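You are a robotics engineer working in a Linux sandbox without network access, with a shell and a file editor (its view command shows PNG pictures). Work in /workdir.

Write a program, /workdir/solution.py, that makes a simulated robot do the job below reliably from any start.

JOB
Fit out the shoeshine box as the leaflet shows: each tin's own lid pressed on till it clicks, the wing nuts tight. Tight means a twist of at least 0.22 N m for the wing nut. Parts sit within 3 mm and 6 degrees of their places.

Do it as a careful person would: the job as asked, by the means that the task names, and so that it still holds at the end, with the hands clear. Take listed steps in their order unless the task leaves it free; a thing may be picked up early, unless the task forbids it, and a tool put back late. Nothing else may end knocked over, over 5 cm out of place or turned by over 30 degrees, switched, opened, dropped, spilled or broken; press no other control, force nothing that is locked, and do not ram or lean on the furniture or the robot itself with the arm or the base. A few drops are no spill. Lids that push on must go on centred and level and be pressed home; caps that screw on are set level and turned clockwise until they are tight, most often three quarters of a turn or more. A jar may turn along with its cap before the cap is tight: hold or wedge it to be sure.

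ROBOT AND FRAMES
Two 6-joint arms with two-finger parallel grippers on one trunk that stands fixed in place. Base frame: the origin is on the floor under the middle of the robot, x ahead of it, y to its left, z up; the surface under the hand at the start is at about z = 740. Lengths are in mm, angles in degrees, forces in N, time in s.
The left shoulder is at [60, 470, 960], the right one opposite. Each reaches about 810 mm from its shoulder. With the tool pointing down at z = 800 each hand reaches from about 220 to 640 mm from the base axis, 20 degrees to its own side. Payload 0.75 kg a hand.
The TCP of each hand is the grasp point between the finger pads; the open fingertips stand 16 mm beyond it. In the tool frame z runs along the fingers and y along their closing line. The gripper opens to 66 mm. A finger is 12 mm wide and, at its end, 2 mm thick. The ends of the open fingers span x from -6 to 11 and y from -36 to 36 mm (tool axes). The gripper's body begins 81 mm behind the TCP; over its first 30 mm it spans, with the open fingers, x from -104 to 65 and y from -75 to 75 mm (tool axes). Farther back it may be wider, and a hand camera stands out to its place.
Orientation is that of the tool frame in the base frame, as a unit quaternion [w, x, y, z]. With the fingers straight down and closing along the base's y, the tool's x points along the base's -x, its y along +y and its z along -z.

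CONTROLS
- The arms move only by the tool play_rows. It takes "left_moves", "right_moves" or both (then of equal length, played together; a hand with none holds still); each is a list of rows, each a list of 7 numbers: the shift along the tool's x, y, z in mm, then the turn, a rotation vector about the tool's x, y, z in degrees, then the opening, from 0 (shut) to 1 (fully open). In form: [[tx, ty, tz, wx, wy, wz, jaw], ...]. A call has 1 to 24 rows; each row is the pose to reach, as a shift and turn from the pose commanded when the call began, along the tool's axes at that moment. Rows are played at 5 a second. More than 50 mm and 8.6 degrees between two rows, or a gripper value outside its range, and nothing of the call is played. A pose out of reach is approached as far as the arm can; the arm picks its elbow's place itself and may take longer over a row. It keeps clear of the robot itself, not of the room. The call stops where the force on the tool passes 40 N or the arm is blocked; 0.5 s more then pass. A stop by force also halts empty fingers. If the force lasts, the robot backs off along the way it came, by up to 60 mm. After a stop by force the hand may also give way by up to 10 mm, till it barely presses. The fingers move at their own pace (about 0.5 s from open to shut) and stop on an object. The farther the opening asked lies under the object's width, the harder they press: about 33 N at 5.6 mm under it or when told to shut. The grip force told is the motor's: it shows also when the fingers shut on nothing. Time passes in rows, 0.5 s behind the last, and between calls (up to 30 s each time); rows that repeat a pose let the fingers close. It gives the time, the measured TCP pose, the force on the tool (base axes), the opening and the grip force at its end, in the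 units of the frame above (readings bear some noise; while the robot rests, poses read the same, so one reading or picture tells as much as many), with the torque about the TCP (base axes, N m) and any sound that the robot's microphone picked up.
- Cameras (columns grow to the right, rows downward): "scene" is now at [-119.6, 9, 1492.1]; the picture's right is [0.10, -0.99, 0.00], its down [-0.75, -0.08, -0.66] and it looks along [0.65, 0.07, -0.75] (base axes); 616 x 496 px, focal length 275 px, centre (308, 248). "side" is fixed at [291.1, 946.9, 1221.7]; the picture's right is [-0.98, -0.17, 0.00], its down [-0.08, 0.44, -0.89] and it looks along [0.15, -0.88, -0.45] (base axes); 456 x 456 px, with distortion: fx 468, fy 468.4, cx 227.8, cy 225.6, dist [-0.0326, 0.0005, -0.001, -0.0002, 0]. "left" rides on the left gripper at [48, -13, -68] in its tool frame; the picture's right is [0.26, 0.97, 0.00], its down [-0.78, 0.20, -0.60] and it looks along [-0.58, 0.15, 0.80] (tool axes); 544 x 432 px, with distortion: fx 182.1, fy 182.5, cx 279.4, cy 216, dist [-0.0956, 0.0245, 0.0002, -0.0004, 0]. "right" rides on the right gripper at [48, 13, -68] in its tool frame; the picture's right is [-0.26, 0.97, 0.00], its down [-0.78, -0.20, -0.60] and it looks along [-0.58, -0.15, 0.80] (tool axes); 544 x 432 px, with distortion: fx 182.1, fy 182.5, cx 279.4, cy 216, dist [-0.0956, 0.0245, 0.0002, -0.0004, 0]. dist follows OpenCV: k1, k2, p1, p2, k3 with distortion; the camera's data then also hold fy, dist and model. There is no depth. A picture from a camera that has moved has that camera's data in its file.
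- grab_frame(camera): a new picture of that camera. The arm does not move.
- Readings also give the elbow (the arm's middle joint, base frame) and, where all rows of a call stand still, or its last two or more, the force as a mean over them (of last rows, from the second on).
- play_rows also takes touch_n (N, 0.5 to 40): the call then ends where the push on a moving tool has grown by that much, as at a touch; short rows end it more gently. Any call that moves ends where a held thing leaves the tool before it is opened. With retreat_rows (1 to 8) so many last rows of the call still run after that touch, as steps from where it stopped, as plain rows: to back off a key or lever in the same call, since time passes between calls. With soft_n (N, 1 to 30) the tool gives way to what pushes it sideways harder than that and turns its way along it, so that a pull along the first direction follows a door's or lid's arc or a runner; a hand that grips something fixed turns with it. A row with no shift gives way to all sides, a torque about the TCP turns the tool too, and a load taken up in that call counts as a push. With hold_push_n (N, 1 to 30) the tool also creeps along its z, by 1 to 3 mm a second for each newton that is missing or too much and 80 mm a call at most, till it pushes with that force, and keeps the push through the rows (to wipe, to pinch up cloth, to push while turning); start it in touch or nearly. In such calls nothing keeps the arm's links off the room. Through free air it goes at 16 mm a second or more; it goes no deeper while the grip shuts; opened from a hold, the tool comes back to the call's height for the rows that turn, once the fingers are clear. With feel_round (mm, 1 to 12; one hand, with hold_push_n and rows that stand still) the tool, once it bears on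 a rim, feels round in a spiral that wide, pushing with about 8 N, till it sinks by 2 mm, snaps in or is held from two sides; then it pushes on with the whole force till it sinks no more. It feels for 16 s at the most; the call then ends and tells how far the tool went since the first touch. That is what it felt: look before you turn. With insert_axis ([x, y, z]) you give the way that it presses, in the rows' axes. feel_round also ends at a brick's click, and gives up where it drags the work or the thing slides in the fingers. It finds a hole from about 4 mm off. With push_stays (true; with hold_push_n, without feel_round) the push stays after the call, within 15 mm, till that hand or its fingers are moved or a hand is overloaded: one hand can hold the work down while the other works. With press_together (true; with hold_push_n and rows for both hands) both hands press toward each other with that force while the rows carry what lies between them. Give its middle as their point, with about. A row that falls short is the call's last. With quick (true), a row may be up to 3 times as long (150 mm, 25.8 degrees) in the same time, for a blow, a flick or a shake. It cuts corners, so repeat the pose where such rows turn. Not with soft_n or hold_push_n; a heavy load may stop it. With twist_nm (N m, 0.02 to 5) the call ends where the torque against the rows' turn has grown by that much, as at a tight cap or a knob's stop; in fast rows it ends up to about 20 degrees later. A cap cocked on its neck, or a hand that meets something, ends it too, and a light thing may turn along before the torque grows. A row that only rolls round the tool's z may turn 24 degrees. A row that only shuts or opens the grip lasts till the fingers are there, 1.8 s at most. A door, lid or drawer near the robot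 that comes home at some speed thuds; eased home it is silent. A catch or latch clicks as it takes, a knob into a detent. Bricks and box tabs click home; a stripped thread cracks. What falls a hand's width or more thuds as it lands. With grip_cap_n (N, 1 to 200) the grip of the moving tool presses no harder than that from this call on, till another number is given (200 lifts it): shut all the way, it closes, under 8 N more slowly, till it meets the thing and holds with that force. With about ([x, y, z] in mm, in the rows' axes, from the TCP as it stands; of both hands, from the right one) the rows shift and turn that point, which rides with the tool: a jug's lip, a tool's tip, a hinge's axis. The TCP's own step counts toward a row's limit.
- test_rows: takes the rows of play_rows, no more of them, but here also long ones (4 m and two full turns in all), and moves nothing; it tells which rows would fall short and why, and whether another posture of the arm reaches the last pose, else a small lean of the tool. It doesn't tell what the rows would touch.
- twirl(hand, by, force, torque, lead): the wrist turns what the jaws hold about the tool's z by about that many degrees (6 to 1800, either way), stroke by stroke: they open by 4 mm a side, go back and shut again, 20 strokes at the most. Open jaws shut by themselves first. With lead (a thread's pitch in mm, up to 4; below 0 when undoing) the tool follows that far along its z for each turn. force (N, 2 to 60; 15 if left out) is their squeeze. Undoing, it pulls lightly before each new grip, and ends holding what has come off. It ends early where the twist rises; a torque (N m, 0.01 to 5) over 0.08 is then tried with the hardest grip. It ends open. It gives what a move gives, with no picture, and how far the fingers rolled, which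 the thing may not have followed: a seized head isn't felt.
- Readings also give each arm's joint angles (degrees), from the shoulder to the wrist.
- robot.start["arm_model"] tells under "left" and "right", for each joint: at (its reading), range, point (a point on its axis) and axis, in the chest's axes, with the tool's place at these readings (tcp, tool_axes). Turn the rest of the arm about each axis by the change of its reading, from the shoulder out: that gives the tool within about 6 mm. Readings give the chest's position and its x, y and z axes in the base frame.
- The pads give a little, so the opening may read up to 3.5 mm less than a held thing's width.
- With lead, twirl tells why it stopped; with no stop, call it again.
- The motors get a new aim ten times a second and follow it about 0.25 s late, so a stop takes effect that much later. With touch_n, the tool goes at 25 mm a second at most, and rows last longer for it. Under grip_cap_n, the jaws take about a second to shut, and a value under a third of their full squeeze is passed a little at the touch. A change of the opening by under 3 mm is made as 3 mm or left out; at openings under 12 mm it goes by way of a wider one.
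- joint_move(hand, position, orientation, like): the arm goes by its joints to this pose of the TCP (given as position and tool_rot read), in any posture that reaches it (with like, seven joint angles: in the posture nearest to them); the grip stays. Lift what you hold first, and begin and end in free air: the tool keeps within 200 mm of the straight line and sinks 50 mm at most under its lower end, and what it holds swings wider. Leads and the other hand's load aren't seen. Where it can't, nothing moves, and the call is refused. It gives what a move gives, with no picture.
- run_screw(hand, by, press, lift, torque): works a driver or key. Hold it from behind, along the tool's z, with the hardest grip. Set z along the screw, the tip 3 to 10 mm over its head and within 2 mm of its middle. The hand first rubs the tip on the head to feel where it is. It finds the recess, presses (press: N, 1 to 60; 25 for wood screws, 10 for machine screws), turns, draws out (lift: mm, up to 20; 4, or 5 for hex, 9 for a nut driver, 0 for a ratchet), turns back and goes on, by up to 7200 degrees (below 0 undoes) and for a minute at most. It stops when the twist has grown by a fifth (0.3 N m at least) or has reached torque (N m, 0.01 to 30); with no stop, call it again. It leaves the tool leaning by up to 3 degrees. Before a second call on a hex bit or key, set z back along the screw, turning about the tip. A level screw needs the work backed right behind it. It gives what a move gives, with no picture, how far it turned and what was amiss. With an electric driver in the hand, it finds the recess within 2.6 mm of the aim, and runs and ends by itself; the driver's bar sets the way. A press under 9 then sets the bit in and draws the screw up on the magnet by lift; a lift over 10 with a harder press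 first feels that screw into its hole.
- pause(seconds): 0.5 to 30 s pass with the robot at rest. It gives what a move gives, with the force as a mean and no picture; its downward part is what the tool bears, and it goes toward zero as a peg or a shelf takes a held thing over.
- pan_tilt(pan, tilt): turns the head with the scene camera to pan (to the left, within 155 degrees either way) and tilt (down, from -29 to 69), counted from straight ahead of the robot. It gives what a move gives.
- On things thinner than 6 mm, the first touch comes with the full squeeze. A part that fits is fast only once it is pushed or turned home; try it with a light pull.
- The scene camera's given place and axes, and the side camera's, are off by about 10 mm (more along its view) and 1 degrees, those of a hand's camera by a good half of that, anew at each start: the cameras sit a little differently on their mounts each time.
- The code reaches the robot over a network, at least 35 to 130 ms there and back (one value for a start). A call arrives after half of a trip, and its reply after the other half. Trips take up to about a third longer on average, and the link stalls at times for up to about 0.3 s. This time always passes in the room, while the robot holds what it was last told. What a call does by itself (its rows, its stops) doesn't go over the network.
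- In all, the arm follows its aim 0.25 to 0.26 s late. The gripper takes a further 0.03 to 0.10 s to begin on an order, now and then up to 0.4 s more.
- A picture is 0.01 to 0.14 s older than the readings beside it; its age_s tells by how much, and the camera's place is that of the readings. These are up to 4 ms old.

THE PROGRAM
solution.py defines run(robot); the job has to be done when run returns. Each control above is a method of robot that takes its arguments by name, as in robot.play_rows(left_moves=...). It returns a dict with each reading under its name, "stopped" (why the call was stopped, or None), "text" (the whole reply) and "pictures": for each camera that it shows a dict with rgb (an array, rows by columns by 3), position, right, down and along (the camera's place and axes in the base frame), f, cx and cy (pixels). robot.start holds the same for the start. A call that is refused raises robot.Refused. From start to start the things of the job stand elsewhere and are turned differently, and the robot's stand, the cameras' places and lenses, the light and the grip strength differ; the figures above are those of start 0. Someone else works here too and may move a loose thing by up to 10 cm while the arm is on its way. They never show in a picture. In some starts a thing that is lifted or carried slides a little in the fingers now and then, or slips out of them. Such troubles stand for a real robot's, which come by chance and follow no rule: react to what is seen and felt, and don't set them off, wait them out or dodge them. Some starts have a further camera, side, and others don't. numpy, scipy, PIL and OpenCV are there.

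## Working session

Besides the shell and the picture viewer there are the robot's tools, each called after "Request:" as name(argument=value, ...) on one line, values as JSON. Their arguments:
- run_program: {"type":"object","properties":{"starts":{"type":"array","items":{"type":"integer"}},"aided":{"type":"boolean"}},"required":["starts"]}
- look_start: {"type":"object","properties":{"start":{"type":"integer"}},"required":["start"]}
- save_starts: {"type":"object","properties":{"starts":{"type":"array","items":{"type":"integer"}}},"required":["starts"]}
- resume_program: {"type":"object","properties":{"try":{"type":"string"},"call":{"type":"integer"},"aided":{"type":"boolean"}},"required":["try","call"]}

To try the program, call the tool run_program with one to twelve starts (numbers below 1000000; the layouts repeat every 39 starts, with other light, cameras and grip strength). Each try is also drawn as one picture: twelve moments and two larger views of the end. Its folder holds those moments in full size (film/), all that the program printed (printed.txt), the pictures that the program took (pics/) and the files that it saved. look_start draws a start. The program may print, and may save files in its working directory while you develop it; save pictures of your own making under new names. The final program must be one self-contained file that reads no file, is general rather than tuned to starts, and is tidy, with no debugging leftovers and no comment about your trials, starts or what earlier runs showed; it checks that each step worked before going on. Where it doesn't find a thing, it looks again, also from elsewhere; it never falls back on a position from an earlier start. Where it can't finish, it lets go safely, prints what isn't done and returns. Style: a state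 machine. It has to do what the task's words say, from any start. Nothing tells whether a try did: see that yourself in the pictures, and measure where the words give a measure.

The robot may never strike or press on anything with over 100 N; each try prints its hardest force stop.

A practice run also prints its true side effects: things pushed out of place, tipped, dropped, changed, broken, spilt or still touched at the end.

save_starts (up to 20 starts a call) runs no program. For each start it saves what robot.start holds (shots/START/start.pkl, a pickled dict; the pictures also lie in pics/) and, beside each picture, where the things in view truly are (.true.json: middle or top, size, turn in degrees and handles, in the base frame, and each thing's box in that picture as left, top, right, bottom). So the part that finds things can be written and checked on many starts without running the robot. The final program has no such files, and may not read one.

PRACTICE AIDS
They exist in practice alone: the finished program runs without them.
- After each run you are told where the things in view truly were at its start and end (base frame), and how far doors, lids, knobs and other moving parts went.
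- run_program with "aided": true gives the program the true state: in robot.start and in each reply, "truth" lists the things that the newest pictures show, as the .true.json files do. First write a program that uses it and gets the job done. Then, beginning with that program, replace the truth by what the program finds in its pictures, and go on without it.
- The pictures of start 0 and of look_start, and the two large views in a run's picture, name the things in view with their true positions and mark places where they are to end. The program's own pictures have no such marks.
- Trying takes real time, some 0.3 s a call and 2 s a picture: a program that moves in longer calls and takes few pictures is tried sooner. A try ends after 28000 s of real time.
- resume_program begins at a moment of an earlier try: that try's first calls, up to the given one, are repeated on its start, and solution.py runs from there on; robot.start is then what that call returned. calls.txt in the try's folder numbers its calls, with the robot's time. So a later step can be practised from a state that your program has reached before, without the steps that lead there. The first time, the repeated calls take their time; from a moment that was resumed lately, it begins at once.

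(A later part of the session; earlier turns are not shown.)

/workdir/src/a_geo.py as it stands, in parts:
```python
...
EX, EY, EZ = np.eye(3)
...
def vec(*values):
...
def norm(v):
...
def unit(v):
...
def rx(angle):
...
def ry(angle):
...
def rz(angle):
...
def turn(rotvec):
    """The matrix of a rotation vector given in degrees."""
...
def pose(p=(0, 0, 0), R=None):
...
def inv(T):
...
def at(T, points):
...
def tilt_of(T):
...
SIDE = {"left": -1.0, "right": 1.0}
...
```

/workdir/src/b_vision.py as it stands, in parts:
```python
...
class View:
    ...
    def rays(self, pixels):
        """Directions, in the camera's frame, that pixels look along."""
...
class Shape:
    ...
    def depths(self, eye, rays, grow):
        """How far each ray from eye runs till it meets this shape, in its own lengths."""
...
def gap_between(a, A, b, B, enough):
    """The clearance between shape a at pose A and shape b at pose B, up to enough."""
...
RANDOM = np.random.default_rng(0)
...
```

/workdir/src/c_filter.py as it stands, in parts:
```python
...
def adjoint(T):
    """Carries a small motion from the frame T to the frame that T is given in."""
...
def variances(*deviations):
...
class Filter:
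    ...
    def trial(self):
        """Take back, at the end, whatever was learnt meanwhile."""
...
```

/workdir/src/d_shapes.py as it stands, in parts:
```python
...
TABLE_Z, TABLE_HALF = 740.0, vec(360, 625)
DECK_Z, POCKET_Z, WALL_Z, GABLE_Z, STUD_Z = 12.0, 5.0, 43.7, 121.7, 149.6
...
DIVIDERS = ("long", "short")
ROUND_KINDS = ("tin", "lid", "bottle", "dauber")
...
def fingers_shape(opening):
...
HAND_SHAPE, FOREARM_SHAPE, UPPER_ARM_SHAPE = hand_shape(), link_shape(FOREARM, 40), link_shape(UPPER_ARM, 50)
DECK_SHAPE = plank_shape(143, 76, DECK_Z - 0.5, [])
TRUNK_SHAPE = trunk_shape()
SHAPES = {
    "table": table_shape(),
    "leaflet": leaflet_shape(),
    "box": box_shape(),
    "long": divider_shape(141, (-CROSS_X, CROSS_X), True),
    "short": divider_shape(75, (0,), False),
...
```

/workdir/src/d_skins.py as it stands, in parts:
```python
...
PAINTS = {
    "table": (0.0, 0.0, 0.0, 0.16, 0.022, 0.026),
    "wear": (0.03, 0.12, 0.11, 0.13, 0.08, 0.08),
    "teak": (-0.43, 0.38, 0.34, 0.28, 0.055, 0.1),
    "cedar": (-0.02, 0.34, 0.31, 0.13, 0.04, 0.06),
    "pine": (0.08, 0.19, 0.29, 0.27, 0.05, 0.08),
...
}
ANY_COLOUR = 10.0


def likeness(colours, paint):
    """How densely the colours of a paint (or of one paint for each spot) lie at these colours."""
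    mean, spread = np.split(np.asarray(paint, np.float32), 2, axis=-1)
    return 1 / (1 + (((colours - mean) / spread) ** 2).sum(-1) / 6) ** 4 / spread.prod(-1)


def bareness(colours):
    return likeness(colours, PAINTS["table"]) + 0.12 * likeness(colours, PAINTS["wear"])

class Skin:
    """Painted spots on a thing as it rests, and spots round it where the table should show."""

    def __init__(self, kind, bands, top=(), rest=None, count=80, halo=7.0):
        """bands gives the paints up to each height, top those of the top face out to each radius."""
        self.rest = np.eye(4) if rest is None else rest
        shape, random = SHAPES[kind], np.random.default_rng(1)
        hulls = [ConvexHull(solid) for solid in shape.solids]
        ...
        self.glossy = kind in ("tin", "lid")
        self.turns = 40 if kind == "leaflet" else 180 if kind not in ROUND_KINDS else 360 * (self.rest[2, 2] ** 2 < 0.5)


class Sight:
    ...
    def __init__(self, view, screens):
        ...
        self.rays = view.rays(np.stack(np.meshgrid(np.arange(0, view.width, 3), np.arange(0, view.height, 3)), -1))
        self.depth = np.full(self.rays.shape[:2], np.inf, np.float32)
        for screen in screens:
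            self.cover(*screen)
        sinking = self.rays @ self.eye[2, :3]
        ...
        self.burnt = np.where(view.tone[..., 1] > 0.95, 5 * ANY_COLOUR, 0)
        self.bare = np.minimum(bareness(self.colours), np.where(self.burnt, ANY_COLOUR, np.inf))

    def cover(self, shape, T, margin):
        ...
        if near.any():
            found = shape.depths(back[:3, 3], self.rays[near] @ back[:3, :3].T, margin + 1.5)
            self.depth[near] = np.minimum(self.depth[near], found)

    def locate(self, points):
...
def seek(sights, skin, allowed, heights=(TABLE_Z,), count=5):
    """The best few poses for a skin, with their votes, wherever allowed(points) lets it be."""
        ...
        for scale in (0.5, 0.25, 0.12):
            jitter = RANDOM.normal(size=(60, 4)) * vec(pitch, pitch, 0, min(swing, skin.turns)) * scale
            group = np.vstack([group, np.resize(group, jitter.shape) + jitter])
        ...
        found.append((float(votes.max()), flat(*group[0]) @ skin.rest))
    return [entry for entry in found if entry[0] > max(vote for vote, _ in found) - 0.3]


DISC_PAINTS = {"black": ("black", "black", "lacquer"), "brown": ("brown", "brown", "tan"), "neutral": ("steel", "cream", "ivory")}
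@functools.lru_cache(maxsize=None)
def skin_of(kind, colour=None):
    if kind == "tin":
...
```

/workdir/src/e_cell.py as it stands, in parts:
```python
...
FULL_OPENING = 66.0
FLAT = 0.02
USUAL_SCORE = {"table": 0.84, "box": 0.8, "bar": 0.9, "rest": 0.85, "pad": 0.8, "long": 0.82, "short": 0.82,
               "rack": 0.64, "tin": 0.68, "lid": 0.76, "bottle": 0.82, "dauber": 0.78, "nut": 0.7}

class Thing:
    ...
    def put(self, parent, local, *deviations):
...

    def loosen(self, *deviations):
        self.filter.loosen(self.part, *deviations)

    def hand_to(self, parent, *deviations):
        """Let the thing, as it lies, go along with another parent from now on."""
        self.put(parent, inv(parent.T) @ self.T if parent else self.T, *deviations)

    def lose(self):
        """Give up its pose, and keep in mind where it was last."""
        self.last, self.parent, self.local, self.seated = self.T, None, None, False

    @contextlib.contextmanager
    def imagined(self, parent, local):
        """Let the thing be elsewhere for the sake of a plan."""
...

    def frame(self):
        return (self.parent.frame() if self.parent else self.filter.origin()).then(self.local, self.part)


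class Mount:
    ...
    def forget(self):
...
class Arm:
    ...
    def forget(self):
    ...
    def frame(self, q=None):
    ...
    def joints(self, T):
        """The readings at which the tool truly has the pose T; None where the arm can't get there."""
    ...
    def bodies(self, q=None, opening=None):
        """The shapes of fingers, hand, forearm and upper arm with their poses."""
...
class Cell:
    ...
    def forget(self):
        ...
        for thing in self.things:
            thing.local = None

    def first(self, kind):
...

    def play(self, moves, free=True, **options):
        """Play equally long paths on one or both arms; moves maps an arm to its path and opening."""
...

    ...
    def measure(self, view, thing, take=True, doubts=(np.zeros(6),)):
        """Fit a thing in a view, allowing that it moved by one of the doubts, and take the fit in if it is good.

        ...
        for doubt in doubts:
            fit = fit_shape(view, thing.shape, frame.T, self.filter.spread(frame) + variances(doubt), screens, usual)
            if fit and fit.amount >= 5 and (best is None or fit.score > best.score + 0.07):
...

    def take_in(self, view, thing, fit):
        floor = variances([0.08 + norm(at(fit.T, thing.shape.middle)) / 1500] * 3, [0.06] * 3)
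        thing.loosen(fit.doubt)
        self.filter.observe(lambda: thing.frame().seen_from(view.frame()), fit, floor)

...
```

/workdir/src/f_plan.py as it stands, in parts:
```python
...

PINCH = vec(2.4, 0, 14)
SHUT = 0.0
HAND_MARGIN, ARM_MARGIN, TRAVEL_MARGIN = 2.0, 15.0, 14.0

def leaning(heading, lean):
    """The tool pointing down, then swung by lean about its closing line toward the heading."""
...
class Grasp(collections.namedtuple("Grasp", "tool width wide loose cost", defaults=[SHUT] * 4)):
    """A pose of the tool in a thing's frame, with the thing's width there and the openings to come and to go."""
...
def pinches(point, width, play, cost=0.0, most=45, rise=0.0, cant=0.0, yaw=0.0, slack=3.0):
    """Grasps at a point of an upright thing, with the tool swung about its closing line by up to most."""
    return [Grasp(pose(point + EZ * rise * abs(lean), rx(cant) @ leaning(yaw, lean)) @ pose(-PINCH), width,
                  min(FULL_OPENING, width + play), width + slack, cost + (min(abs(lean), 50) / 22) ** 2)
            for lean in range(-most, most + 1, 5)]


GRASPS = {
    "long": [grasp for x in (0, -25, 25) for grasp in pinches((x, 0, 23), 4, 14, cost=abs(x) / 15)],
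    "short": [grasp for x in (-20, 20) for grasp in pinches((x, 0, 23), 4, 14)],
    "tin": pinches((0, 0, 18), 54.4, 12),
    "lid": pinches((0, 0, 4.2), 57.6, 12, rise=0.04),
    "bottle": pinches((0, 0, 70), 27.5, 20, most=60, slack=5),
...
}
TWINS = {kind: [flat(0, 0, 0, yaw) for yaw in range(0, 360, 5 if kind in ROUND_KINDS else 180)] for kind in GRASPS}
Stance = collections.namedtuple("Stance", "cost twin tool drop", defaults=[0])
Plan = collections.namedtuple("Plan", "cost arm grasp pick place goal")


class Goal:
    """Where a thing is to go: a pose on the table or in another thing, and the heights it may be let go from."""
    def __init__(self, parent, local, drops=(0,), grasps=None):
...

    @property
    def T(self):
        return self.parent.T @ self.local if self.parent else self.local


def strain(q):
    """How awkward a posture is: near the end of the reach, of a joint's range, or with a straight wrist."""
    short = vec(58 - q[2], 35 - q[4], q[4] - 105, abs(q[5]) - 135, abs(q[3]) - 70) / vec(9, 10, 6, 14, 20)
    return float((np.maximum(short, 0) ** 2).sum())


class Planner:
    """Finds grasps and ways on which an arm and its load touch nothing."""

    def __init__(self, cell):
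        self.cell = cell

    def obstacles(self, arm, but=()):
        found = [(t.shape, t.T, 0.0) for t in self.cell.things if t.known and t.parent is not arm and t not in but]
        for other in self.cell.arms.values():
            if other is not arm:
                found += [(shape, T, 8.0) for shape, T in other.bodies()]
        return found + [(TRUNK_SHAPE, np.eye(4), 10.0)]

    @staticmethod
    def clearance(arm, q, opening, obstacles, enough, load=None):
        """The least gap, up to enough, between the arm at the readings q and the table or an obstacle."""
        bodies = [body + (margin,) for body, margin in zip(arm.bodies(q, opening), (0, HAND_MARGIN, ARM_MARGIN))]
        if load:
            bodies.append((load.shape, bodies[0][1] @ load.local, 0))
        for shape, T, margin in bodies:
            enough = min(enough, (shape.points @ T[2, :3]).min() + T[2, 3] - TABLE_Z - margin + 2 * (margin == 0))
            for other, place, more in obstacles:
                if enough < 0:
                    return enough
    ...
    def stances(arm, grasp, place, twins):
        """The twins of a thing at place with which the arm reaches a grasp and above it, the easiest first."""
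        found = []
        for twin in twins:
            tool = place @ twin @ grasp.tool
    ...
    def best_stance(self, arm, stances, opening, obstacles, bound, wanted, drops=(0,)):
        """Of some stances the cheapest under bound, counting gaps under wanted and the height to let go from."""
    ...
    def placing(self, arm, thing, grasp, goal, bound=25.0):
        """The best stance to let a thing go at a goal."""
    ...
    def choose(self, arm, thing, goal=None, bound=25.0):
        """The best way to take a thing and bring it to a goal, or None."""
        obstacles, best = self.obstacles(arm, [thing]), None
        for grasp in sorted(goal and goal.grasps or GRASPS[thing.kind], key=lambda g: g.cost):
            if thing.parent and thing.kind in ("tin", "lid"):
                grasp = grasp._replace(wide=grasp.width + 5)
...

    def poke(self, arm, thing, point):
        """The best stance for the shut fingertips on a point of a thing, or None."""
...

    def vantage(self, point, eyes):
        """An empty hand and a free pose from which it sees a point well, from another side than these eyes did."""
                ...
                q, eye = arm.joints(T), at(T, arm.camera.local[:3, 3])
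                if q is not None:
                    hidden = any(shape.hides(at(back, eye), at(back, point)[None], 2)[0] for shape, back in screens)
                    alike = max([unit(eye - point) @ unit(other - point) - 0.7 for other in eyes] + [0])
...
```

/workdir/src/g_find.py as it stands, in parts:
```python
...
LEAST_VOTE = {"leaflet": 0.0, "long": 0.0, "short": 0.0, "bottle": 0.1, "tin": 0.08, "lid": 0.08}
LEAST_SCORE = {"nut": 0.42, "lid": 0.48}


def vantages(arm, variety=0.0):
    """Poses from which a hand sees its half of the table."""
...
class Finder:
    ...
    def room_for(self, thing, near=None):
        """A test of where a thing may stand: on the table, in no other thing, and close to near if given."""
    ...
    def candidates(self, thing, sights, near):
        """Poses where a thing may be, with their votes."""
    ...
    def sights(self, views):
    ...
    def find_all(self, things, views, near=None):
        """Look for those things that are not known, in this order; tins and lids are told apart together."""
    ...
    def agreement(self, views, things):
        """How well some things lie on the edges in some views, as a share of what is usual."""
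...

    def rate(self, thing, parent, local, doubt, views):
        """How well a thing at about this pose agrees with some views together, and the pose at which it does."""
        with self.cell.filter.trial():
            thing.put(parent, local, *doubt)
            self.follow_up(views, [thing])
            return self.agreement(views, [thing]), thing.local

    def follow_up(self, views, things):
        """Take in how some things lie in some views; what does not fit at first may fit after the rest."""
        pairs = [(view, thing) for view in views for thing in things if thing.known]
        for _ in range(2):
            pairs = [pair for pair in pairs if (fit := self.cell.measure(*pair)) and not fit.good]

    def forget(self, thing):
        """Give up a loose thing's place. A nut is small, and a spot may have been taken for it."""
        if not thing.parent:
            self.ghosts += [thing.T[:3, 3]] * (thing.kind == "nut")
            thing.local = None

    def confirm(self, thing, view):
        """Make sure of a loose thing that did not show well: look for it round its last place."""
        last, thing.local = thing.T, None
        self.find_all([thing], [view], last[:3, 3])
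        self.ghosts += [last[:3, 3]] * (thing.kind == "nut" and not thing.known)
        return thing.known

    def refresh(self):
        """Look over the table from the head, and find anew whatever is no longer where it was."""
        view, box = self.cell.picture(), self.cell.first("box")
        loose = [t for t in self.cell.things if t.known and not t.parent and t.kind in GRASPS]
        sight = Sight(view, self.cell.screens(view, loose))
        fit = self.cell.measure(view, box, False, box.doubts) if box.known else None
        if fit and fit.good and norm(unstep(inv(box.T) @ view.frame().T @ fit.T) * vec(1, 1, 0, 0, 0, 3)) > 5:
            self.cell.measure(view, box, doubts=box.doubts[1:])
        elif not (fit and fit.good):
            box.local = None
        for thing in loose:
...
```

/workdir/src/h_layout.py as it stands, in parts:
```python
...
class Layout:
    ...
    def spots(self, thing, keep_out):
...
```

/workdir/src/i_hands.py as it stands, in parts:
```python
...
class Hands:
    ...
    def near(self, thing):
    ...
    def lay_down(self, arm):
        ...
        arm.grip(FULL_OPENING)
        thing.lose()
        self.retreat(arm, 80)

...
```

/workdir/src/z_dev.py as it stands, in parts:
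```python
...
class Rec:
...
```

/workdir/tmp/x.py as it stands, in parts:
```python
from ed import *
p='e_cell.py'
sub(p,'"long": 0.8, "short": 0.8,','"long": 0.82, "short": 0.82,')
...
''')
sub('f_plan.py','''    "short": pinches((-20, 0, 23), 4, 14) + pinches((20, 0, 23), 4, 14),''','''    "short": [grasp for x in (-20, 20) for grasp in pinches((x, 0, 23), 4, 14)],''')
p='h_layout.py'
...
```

View /workdir/tmp/a.png

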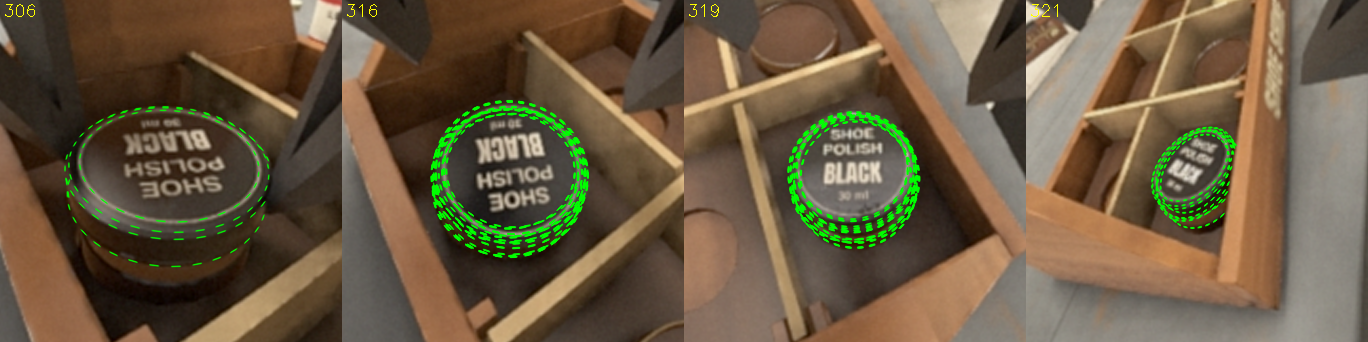

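```bash
cd /workdir
cat > tmp/e1.py <<'E'
from tmp.ed import *
# ---- cell
sub('e_cell.py','''    def loosen(self, *deviations):
        self.filter.loosen(self.part, *deviations)

    def hand_to''','''    def loosen(self, *deviations):
        self.filter.cov[self.part, self.part] += self.spread(*deviations)

    def spread(self, *deviations):
        """The covariance of a motion about the pinch that holds it, along the table if it has fallen, else in its own axes."""
        axes = np.eye(4)
        if isinstance(self.parent, Arm):
            axes = inv(self.local) @ pose(PINCH)
        elif self.fallen:
            axes = pose(self.shape.middle, self.T[:3, :3].T)
        return adjoint(axes) @ variances(*deviations) @ adjoint(axes).T

    def hand_to''')
sub('e_cell.py','''FLAT = 0.02
''','''PINCH = vec(2.4, 0, 14)
FLAT = 0.02
''')
sub('f_plan.py','''PINCH = vec(2.4, 0, 14)
''','')
cut('e_cell.py','''    @property
    def doubts(self):''','''    def frame(self):''','''    @property
    def lost(self):
        return self.local is None and self.last is not None

    @property
    def fallen(self):
        return not self.parent and tilt_of(self.local) > 40

    @property
    def doubts(self):
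        """How far it may have moved since it was last seen: as a rule, and after a knock or a slip."""
        if isinstance(self.parent, Arm):
            return [(0.5, 0.2, 0.5, 0.3, 1.0, 0.3), (3, 0.5, 4, 1, 7, 1)]
        if self.parent:
            return [(0.2, 0.2, 0.2, 0.1, 0.1, 0.1)]
        if self.kind == "pad":
            return [(0.3, 0.3, 0.5, 1, 0.5, 0.3), (5, 5, 3, 8, 3, 4)]
        yaw = 0 if self.kind in ROUND_KINDS and not self.fallen else min(15, 400 / self.shape.radius)
        return [(0.3, 0.3, 0, 0, 0, min(yaw, 0.1)), (6, 6, 0, 0, 0, yaw)] + [(22, 22, 0, 0, 0, 6)] * (self.kind == "box")

    @property
    def T(self):
        return self.parent.T @ self.local if self.parent else self.local

    @property
    def middle(self):
        return at(self.T, self.shape.middle)

    def summit(self, offset=(0, 0, 0)):
        """The point of its top that lies over its middle, or beside that by offset."""
        eye, back = self.middle + offset + 200 * EZ, inv(self.T)
        return eye - EZ * min(200.0, self.shape.depths(at(back, eye), -back[None, :3, 2], 0.0)[0])

''')
sub('e_cell.py','self.filter.spread(frame) + variances(doubt), screens','self.filter.spread(frame) + thing.spread(doubt), screens')
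sub('e_cell.py','''        thing.loosen(fit.doubt)
''','''        if thing.kind in DIVIDERS and view.arm and thing.parent is view.arm:
            floor += variances(EDGE_ON)
        thing.loosen(fit.doubt)
''')
sub('e_cell.py','''FLAT = 0.02
''','''FLAT = 0.02
EDGE_ON = (2, 0, 4, 0, 3, 0)
''')
# ---- skins
sub('d_skins.py','''    def __init__(self, kind, bands, top=(), rest=None, count=80, halo=7.0):
        """bands gives the paints up to each height, top those of the top face out to each radius."""
        self.rest = np.eye(4) if rest is None else rest
''','''    def __init__(self, kind, rest, bands, top=(), count=80, halo=7.0):
        """bands gives the paints up to each height, top those of the top face out to each radius."""
        self.rest = resting(kind, *rest)
''')
sub('d_skins.py','''        self.turns = 40 if kind == "leaflet" else 180 if kind not in ROUND_KINDS else 360 * (self.rest[2, 2] ** 2 < 0.5)
''','''        self.turns = 40 if kind == "leaflet" else 360 if rest[0] % 180 else 180 * (kind not in ROUND_KINDS)
''')
sub('d_skins.py','''class Skin:''','''def resting(kind, tilt, spin):
    """The pose on the ground of a thing that is spun about its own axis and then tipped over."""
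    R, shape = ry(tilt) @ rz(spin), SHAPES[kind]
    return pose(-np.r_[(R @ shape.middle)[:2], (shape.points @ R[2]).min()], R) if tilt else np.eye(4)


class Skin:''')
sub('d_skins.py','''ANY_COLOUR = 10.0
''','''ANY_COLOUR = 10.0
PLAIN_PAINTS = {"box": "teak", "bar": "cedar", "rack": "ply", "rest": "pine", "long": "pine", "short": "pine",
                "nut": "brass", "leaflet": "white"}
BACKDROPS = {DECK_SHAPE: "teak", **{SHAPES[kind]: paint for kind, paint in PLAIN_PAINTS.items()}}

# How things lie (tilt, spin) when they have fallen over on level ground.
UPRIGHT = (0, 0)
RESTS = {"long": [(90, 90)], "short": [(90, 90)], "tin": [(180, 0), (90, 0)], "lid": [(180, 0)], "bottle": [(90, 0)],
         "dauber": [(85.5, 0), (180, 0)], "bar": [(90, 90)], "nut": [(98.5, 73.6), (98.5, 106.4)], "pad": [(180, 0), (90, 90)]}
''')
sub('d_skins.py','''        self.depth = np.full(self.rays.shape[:2], np.inf, np.float32)
''','''        self.depth = np.full(self.rays.shape[:2], np.inf, np.float32)
        self.backdrop = np.full(self.depth.shape + (6,), 9.0, np.float32)
''')
sub('d_skins.py','''        self.bare = np.minimum(bareness(self.colours), np.where(self.burnt, ANY_COLOUR, np.inf))
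''','''        backdrop = cv2.resize(self.backdrop, (view.width, view.height), interpolation=cv2.INTER_NEAREST)
        self.bare = np.minimum(bareness(self.colours) + likeness(self.colours, backdrop), np.where(self.burnt, ANY_COLOUR, np.inf))
''')
sub('d_skins.py','''            found = shape.depths(back[:3, 3], self.rays[near] @ back[:3, :3].T, margin + 1.5)
            self.depth[near] = np.minimum(self.depth[near], found)
''','''            found = np.full(self.depth.shape, np.inf)
            found[near] = shape.depths(back[:3, 3], self.rays[near] @ back[:3, :3].T, margin + 1.5)
            self.backdrop[found < self.depth] = PAINTS.get(BACKDROPS.get(shape), 9.0)
            self.depth = np.minimum(self.depth, found)
''')
sub('d_skins.py','vec(pitch, pitch, 0, min(swing, skin.turns)) * scale','vec(pitch, pitch, 10 * (len(heights) > 1), min(swing, skin.turns)) * scale')
sub('d_skins.py','if entry[0] > max(vote for vote, _ in found) - 0.3]','if entry[0] > max(vote for vote, _ in found) - 0.3]')
cut('d_skins.py','''def skin_of(kind, colour=None):''',None,'''def skin_of(kind, colour=None, rest=UPRIGHT):
    if kind == "tin":
        band, polish, _ = DISC_PAINTS[colour]
        return Skin(kind, rest, ((13, band), (99, "steel")), ((99, polish),))
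    if kind == "lid":
        lacquer = DISC_PAINTS[colour][2]
        return Skin(kind, rest, ((99, lacquer if rest[0] > 45 else None),), ((0 if colour == "neutral" else 14, None), (99, lacquer)))
    if kind == "bottle":
        body = "white" if colour == "blue" else "brown"
        return Skin(kind, rest, ((12, body), (45, None), (65, body), (99, colour)))
    if kind == "dauber":
        return Skin(kind, rest, ((68.3, "beech"), (99, "bristle")))
    if kind == "pad":
        return Skin(kind, rest, ((21, "teak"), (99, "black")))
    return Skin(kind, rest, ((999, PLAIN_PAINTS[kind]),), count=160 if kind in ("box", "leaflet") else 80)
''')
# ---- plan
sub('f_plan.py','''    return [Grasp(pose(point + EZ * rise * abs(lean), rx(cant) @ leaning(yaw, lean)) @ pose(-PINCH), width,
                  min(FULL_OPENING, width + play), width + slack, cost + (min(abs(lean), 50) / 22) ** 2)
            for lean in range(-most, most + 1, 5)]
''','''    return [Grasp(pose(point, rx(cant)) @ pose(EZ * rise * abs(lean), leaning(yaw, lean)) @ pose(-PINCH), width,
                  min(FULL_OPENING, width + play), width + slack, cost + min((lean / 22) ** 2, 2 + abs(lean) / 15))
            for lean in range(-most, most + 1, 5)]


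def wing_pinches(rest):
    """Grasps of a lying nut by the tips of its wings, with the fingertips on the ground."""
    lying = resting("nut", *rest)
    grasps = [grasp for yaw in (0, 180) for grasp in pinches((at(lying, EZ * 14.5)[0], 0, 1.2), 35.5, 16, most=35, rise=0.08, yaw=yaw)]
    return [grasp._replace(tool=inv(lying) @ grasp.tool, cost=6 * (grasp.tool[0, 2] + 0.45) ** 2) for grasp in grasps]
''')
sub('f_plan.py','''TWINS = {''','''RESCUES = {
    **{kind: [grasp for x in xs for yaw in (0, 180)
              for grasp in pinches((x, 0.8, 18), 36, 16, cost=abs(x) / 30, most=35, rise=0.07, cant=90, yaw=yaw)]
       for kind, xs in (("long", (-70, 70, -110, 110)), ("short", (-45, 45, -60, 60)))},
    "tin": pinches((0, 0, 6), 55.3, 12, most=180),
    "lid": pinches((0, 0, 5), 57.6, 12, most=180),
    "bottle": pinches((0, 0, 48), 38.6, 20, most=135, slack=5) + pinches((0, 0, 70), 27.5, 20, 1, most=135, slack=5),
    "dauber": pinches((0, 0, 64), 21, 24, most=135, slack=10) + pinches((0, 0, 45), 11.2, 20, 3, most=180, slack=10),
    "bar": [grasp for x in (-70, 70) for yaw in (0, 180) for grasp in pinches((x, 0, 8), 16, 16, cant=90, yaw=yaw)],
    "nut": [grasp for rest in RESTS["nut"] for grasp in wing_pinches(rest)],
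    "pad": [grasp for x in (-25, 25) for yaw in (0, 180) for grasp in
            pinches((x, 0, 18), 56, 10, cant=180, yaw=yaw) + pinches((x, 0, 18), 12.5, 16, cant=90, yaw=yaw)],
}
TWINS = {''')
sub('f_plan.py','''Plan = collections.namedtuple("Plan", "cost arm grasp pick place goal")
''','''Plan = collections.namedtuple("Plan", "cost arm grasp pick place goal")
MEETING_ROOM = ((330, -120, 920), (520, 120, 1060))
''')
sub('f_plan.py','''        """The best way to take a thing and bring it to a goal, or None."""
        obstacles, best = self.obstacles(arm, [thing]), None
        for grasp in sorted(goal and goal.grasps or GRASPS[thing.kind], key=lambda g: g.cost):
''','''        """The best way to take a thing and bring it to a goal, or just to take it; or None."""
        obstacles, best = self.obstacles(arm, [thing]), None
        grasps = RESCUES[thing.kind] + GRASPS[thing.kind] if thing.fallen else goal and goal.grasps or GRASPS[thing.kind]
        for grasp in sorted(grasps, key=lambda g: g.cost):
''')
cut('f_plan.py','''    def poke(self''','''    def vantage(''','''    def takeovers(self, giver, taker, thing, goal):
        """Grasps for one hand on a thing that the other holds, as (cost, grasp, twin), the best for a goal first."""
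        hold, found = inv(thing.local), []
        for grasp in GRASPS[thing.kind]:
            place = self.placing(taker, thing, grasp, goal)
            for twin in TWINS[thing.kind][::3 if thing.kind in ROUND_KINDS else 1]:
                tool = twin @ grasp.tool
                if -0.6 < tool[:3, 2] @ hold[:3, 2] < 0.7:
                    gap = min(gap_between(a, hold, b, tool, 14) for a in (fingers_shape(round(giver.width + 8)), HAND_SHAPE)
                              for b in (fingers_shape(round(grasp.wide)), HAND_SHAPE))
                    found += [(grasp.cost + (place.cost if place else 15) - gap / 2, grasp, twin)] * (gap > 5)
        return sorted(found, key=lambda entry: entry[0])

    def meeting(self, giver, thing, goal):
        """A plan for the other hand to take the held thing over in the air; its goal is the thing's pose there. Or None."""
        taker, hold, plans = self.cell.other(giver), inv(thing.local), []
        for cost, grasp, twin in self.takeovers(giver, taker, thing, goal)[:20]:
            tool = twin @ grasp.tool
            axes = (tool[:3, 2] + hold[:3, 2], tool[:3, 2] - hold[:3, 2])
            level = Rotation.align_vectors((-EZ, SIDE[taker.hand] * EY), [unit(axis) for axis in axes])[0].as_matrix()
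            for _ in range(60):
                T = pose(RANDOM.uniform(*MEETING_ROOM), turn(RANDOM.normal(0, 18, 3)) @ level) @ pose(-thing.shape.middle)
                qs = [arm.joints(T @ part @ pose((0, 0, -back))) for arm, part in ((giver, hold), (taker, tool)) for back in (0, 60)]
                if not any(q is None for q in qs):
                    plans.append(Plan(cost + max(map(strain, qs)), taker, grasp, Stance(0, twin, T @ tool), None, Goal(None, T)))
        for plan in sorted(plans, key=lambda plan: plan.cost)[:200]:
            q, still = giver.joints(plan.goal.T @ hold), self.obstacles(giver)
            forearm = giver.bodies(q)[2] + (8.0,)
            if (self.clearance(giver, q, giver.width, still, 21, thing) > 20 and
                    self.clearance(taker, taker.joints(plan.pick.tool), plan.grasp.wide, self.obstacles(taker, [thing], False) + [forearm], 16) > 15):
                return plan
        return None

    def poke(self, arm, thing, point):
        """The best stance for the shut fingertips on a point of a thing (base frame), or None."""
        obstacles, best, bound = self.obstacles(arm, [thing] + [t for t in self.cell.things if t.kind == "tin"]), None, 25.0
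        for lean in sorted(range(-55, 56, 5), key=abs):
            tip = vec(2.4 - 5 * np.sign(lean), 0, 16)
            grasp = Grasp(pose(R=leaning(0, lean)) @ pose(-tip), cost=(lean / 15) ** 2)
            stances = [stance._replace(cost=stance.cost + grasp.cost)
                       for stance in self.stances(arm, grasp, pose(point), TWINS["tin"][::2])]
            best = self.best_stance(arm, stances, SHUT, obstacles, bound, 5.0) or best
            bound = best.cost if best else bound
        return best

''')
cut('f_plan.py','''    def obstacles(self''','''    @staticmethod
    def clearance''','''    def obstacles(self, arm, but=(), other_arm=True):
        found = [(t.shape, t.T, 0.0) for t in self.cell.things if t.known and t.parent is not arm and t not in but]
        found += [(shape, T, 8.0) for shape, T in self.cell.other(arm).bodies() if other_arm]
        return found + [(TRUNK_SHAPE, np.eye(4), 10.0)]

''')
sub('e_cell.py','''    def play(self''','''    def other(self, arm):
        return next(other for other in self.arms.values() if other is not arm)

    def play(self''')
sub('f_plan.py','''        found = []
        for arm in [arm for arm in self.cell.arms.values() if not arm.held]:''','''        lowest = TABLE_Z + max([min(2 * t.shape.radius, 100) + 25 for t in self.cell.things if not t.known] + [0])
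        found = []
        for arm in [arm for arm in self.cell.arms.values() if not arm.held]:''')
sub('f_plan.py','''                if q is not None:
                    hidden''','''                if q is not None and T[2, 3] > lowest:
                    hidden''')
# ---- find
sub('g_find.py','''LEAST_SCORE = {"nut": 0.42, "lid": 0.48}
''','''LEAST_SCORE = {"nut": 0.42, "lid": 0.48}
LEDGES = TABLE_Z + vec(0, DECK_Z, 29, 46)
LYING, PROPPED = (3, 3, 0.7, 2, 2, 5), (5, 5, 5, 10, 10, 10)
''')
cut('g_find.py','''    def rate(self''','''    def follow_up''','''    def rate(self, thing, parent, local, doubt, views):
        """How well a thing at about this pose agrees with some views together, and the pose at which it does."""
        results = []
        for first in [view for view in views if view.arm][-3:]:
            with self.cell.filter.trial():
                thing.put(parent, local, *doubt)
                self.follow_up(sorted(views, key=lambda view: (view is not first, not view.arm)), [thing])
                results.append((self.agreement(views, [thing]), thing.local))
        return max(results, key=lambda result: result[0])

    def postures(self, thing, sights, near):
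        """Poses (vote, pose, doubt) of a thing that may have fallen: on the table, or also on and against others near a point."""
        def close(spots):
            return np.linalg.norm(spots[:, :2] - near[:2], axis=1) < 190

        found = [(vote, T, self.doubt(thing)) for vote, T in self.candidates(thing, sights, None)]
        for rest in RESTS[thing.kind]:
            found += [entry + (LYING,) for entry in seek(sights, skin_of(thing.kind, thing.colour, rest), self.room_for(thing))]
        tilts = [(tilt, 90 * (thing.kind not in ROUND_KINDS)) for tilt in range(0, 181, 30)]
        for rest in [] if near is None else [UPRIGHT] + RESTS["nut"] if thing.kind == "nut" else tilts:
            found += [entry + (PROPPED,) for entry in seek(sights, skin_of(thing.kind, thing.colour, rest), close, LEDGES, 3)]
        return sorted(found, key=lambda entry: -entry[0])

    def locate(self, thing, views, near=None):
        """The pose, however a thing lies, that agrees best with the colours and edges in some views: (merit, pose, doubt)."""
        others = [t for t in self.cell.things if t.known and t is not self.table]
        best = (0.0, None, None)
        for vote, T, doubt in self.postures(thing, self.sights(views), near)[:12]:
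            if vote > -0.1:
                score, T = self.rate(thing, None, T, doubt, views)
                sunk = min([gap_between(thing.shape, T, t.shape, t.T, 0) for t in others] + [at(T, thing.shape.points)[:, 2].min() - TABLE_Z])
                merit = score + min(vote, 0.5) / 2 - 0.06 * (doubt is PROPPED) + min(0, sunk + 3) / 20
                best = max(best, (merit, T, doubt), key=lambda entry: entry[0])
        return best

''')
cut('g_find.py','''    def forget(self, thing):''','''    def refresh(self):''','''    def confirm(self, thing, view):
        """Make sure of a standing thing that did not show well: look for it round its last place."""
        thing.lose()
        self.find_all([thing], [view], thing.last[:3, 3])
        if thing.known and not ((fit := self.cell.measure(view, thing, take=False)) and fit.good):
            thing.local = None
        return thing.known

''')
sub('g_find.py','''        """Look over the table from the head, and find anew whatever is no longer where it was."""''','''        """Look over the table from the head: notice what is no longer where it was, and find what has not been seen."""''')
sub('g_find.py','''if t.known and not t.parent and t.kind in GRASPS]
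        sight''','''if t.known and not t.parent and t.kind in GRASPS and not t.fallen]
        sight''')
sub('g_find.py','''                    thing.local = None
        self.find_all([t for t in self.cell.things if t.local is None], [view])''','''                    thing.lose()
        self.find_all([t for t in self.cell.things if t.local is None and not t.lost], [view])''')
E
./py tmp/e1.py
```

```text
(no output)
```

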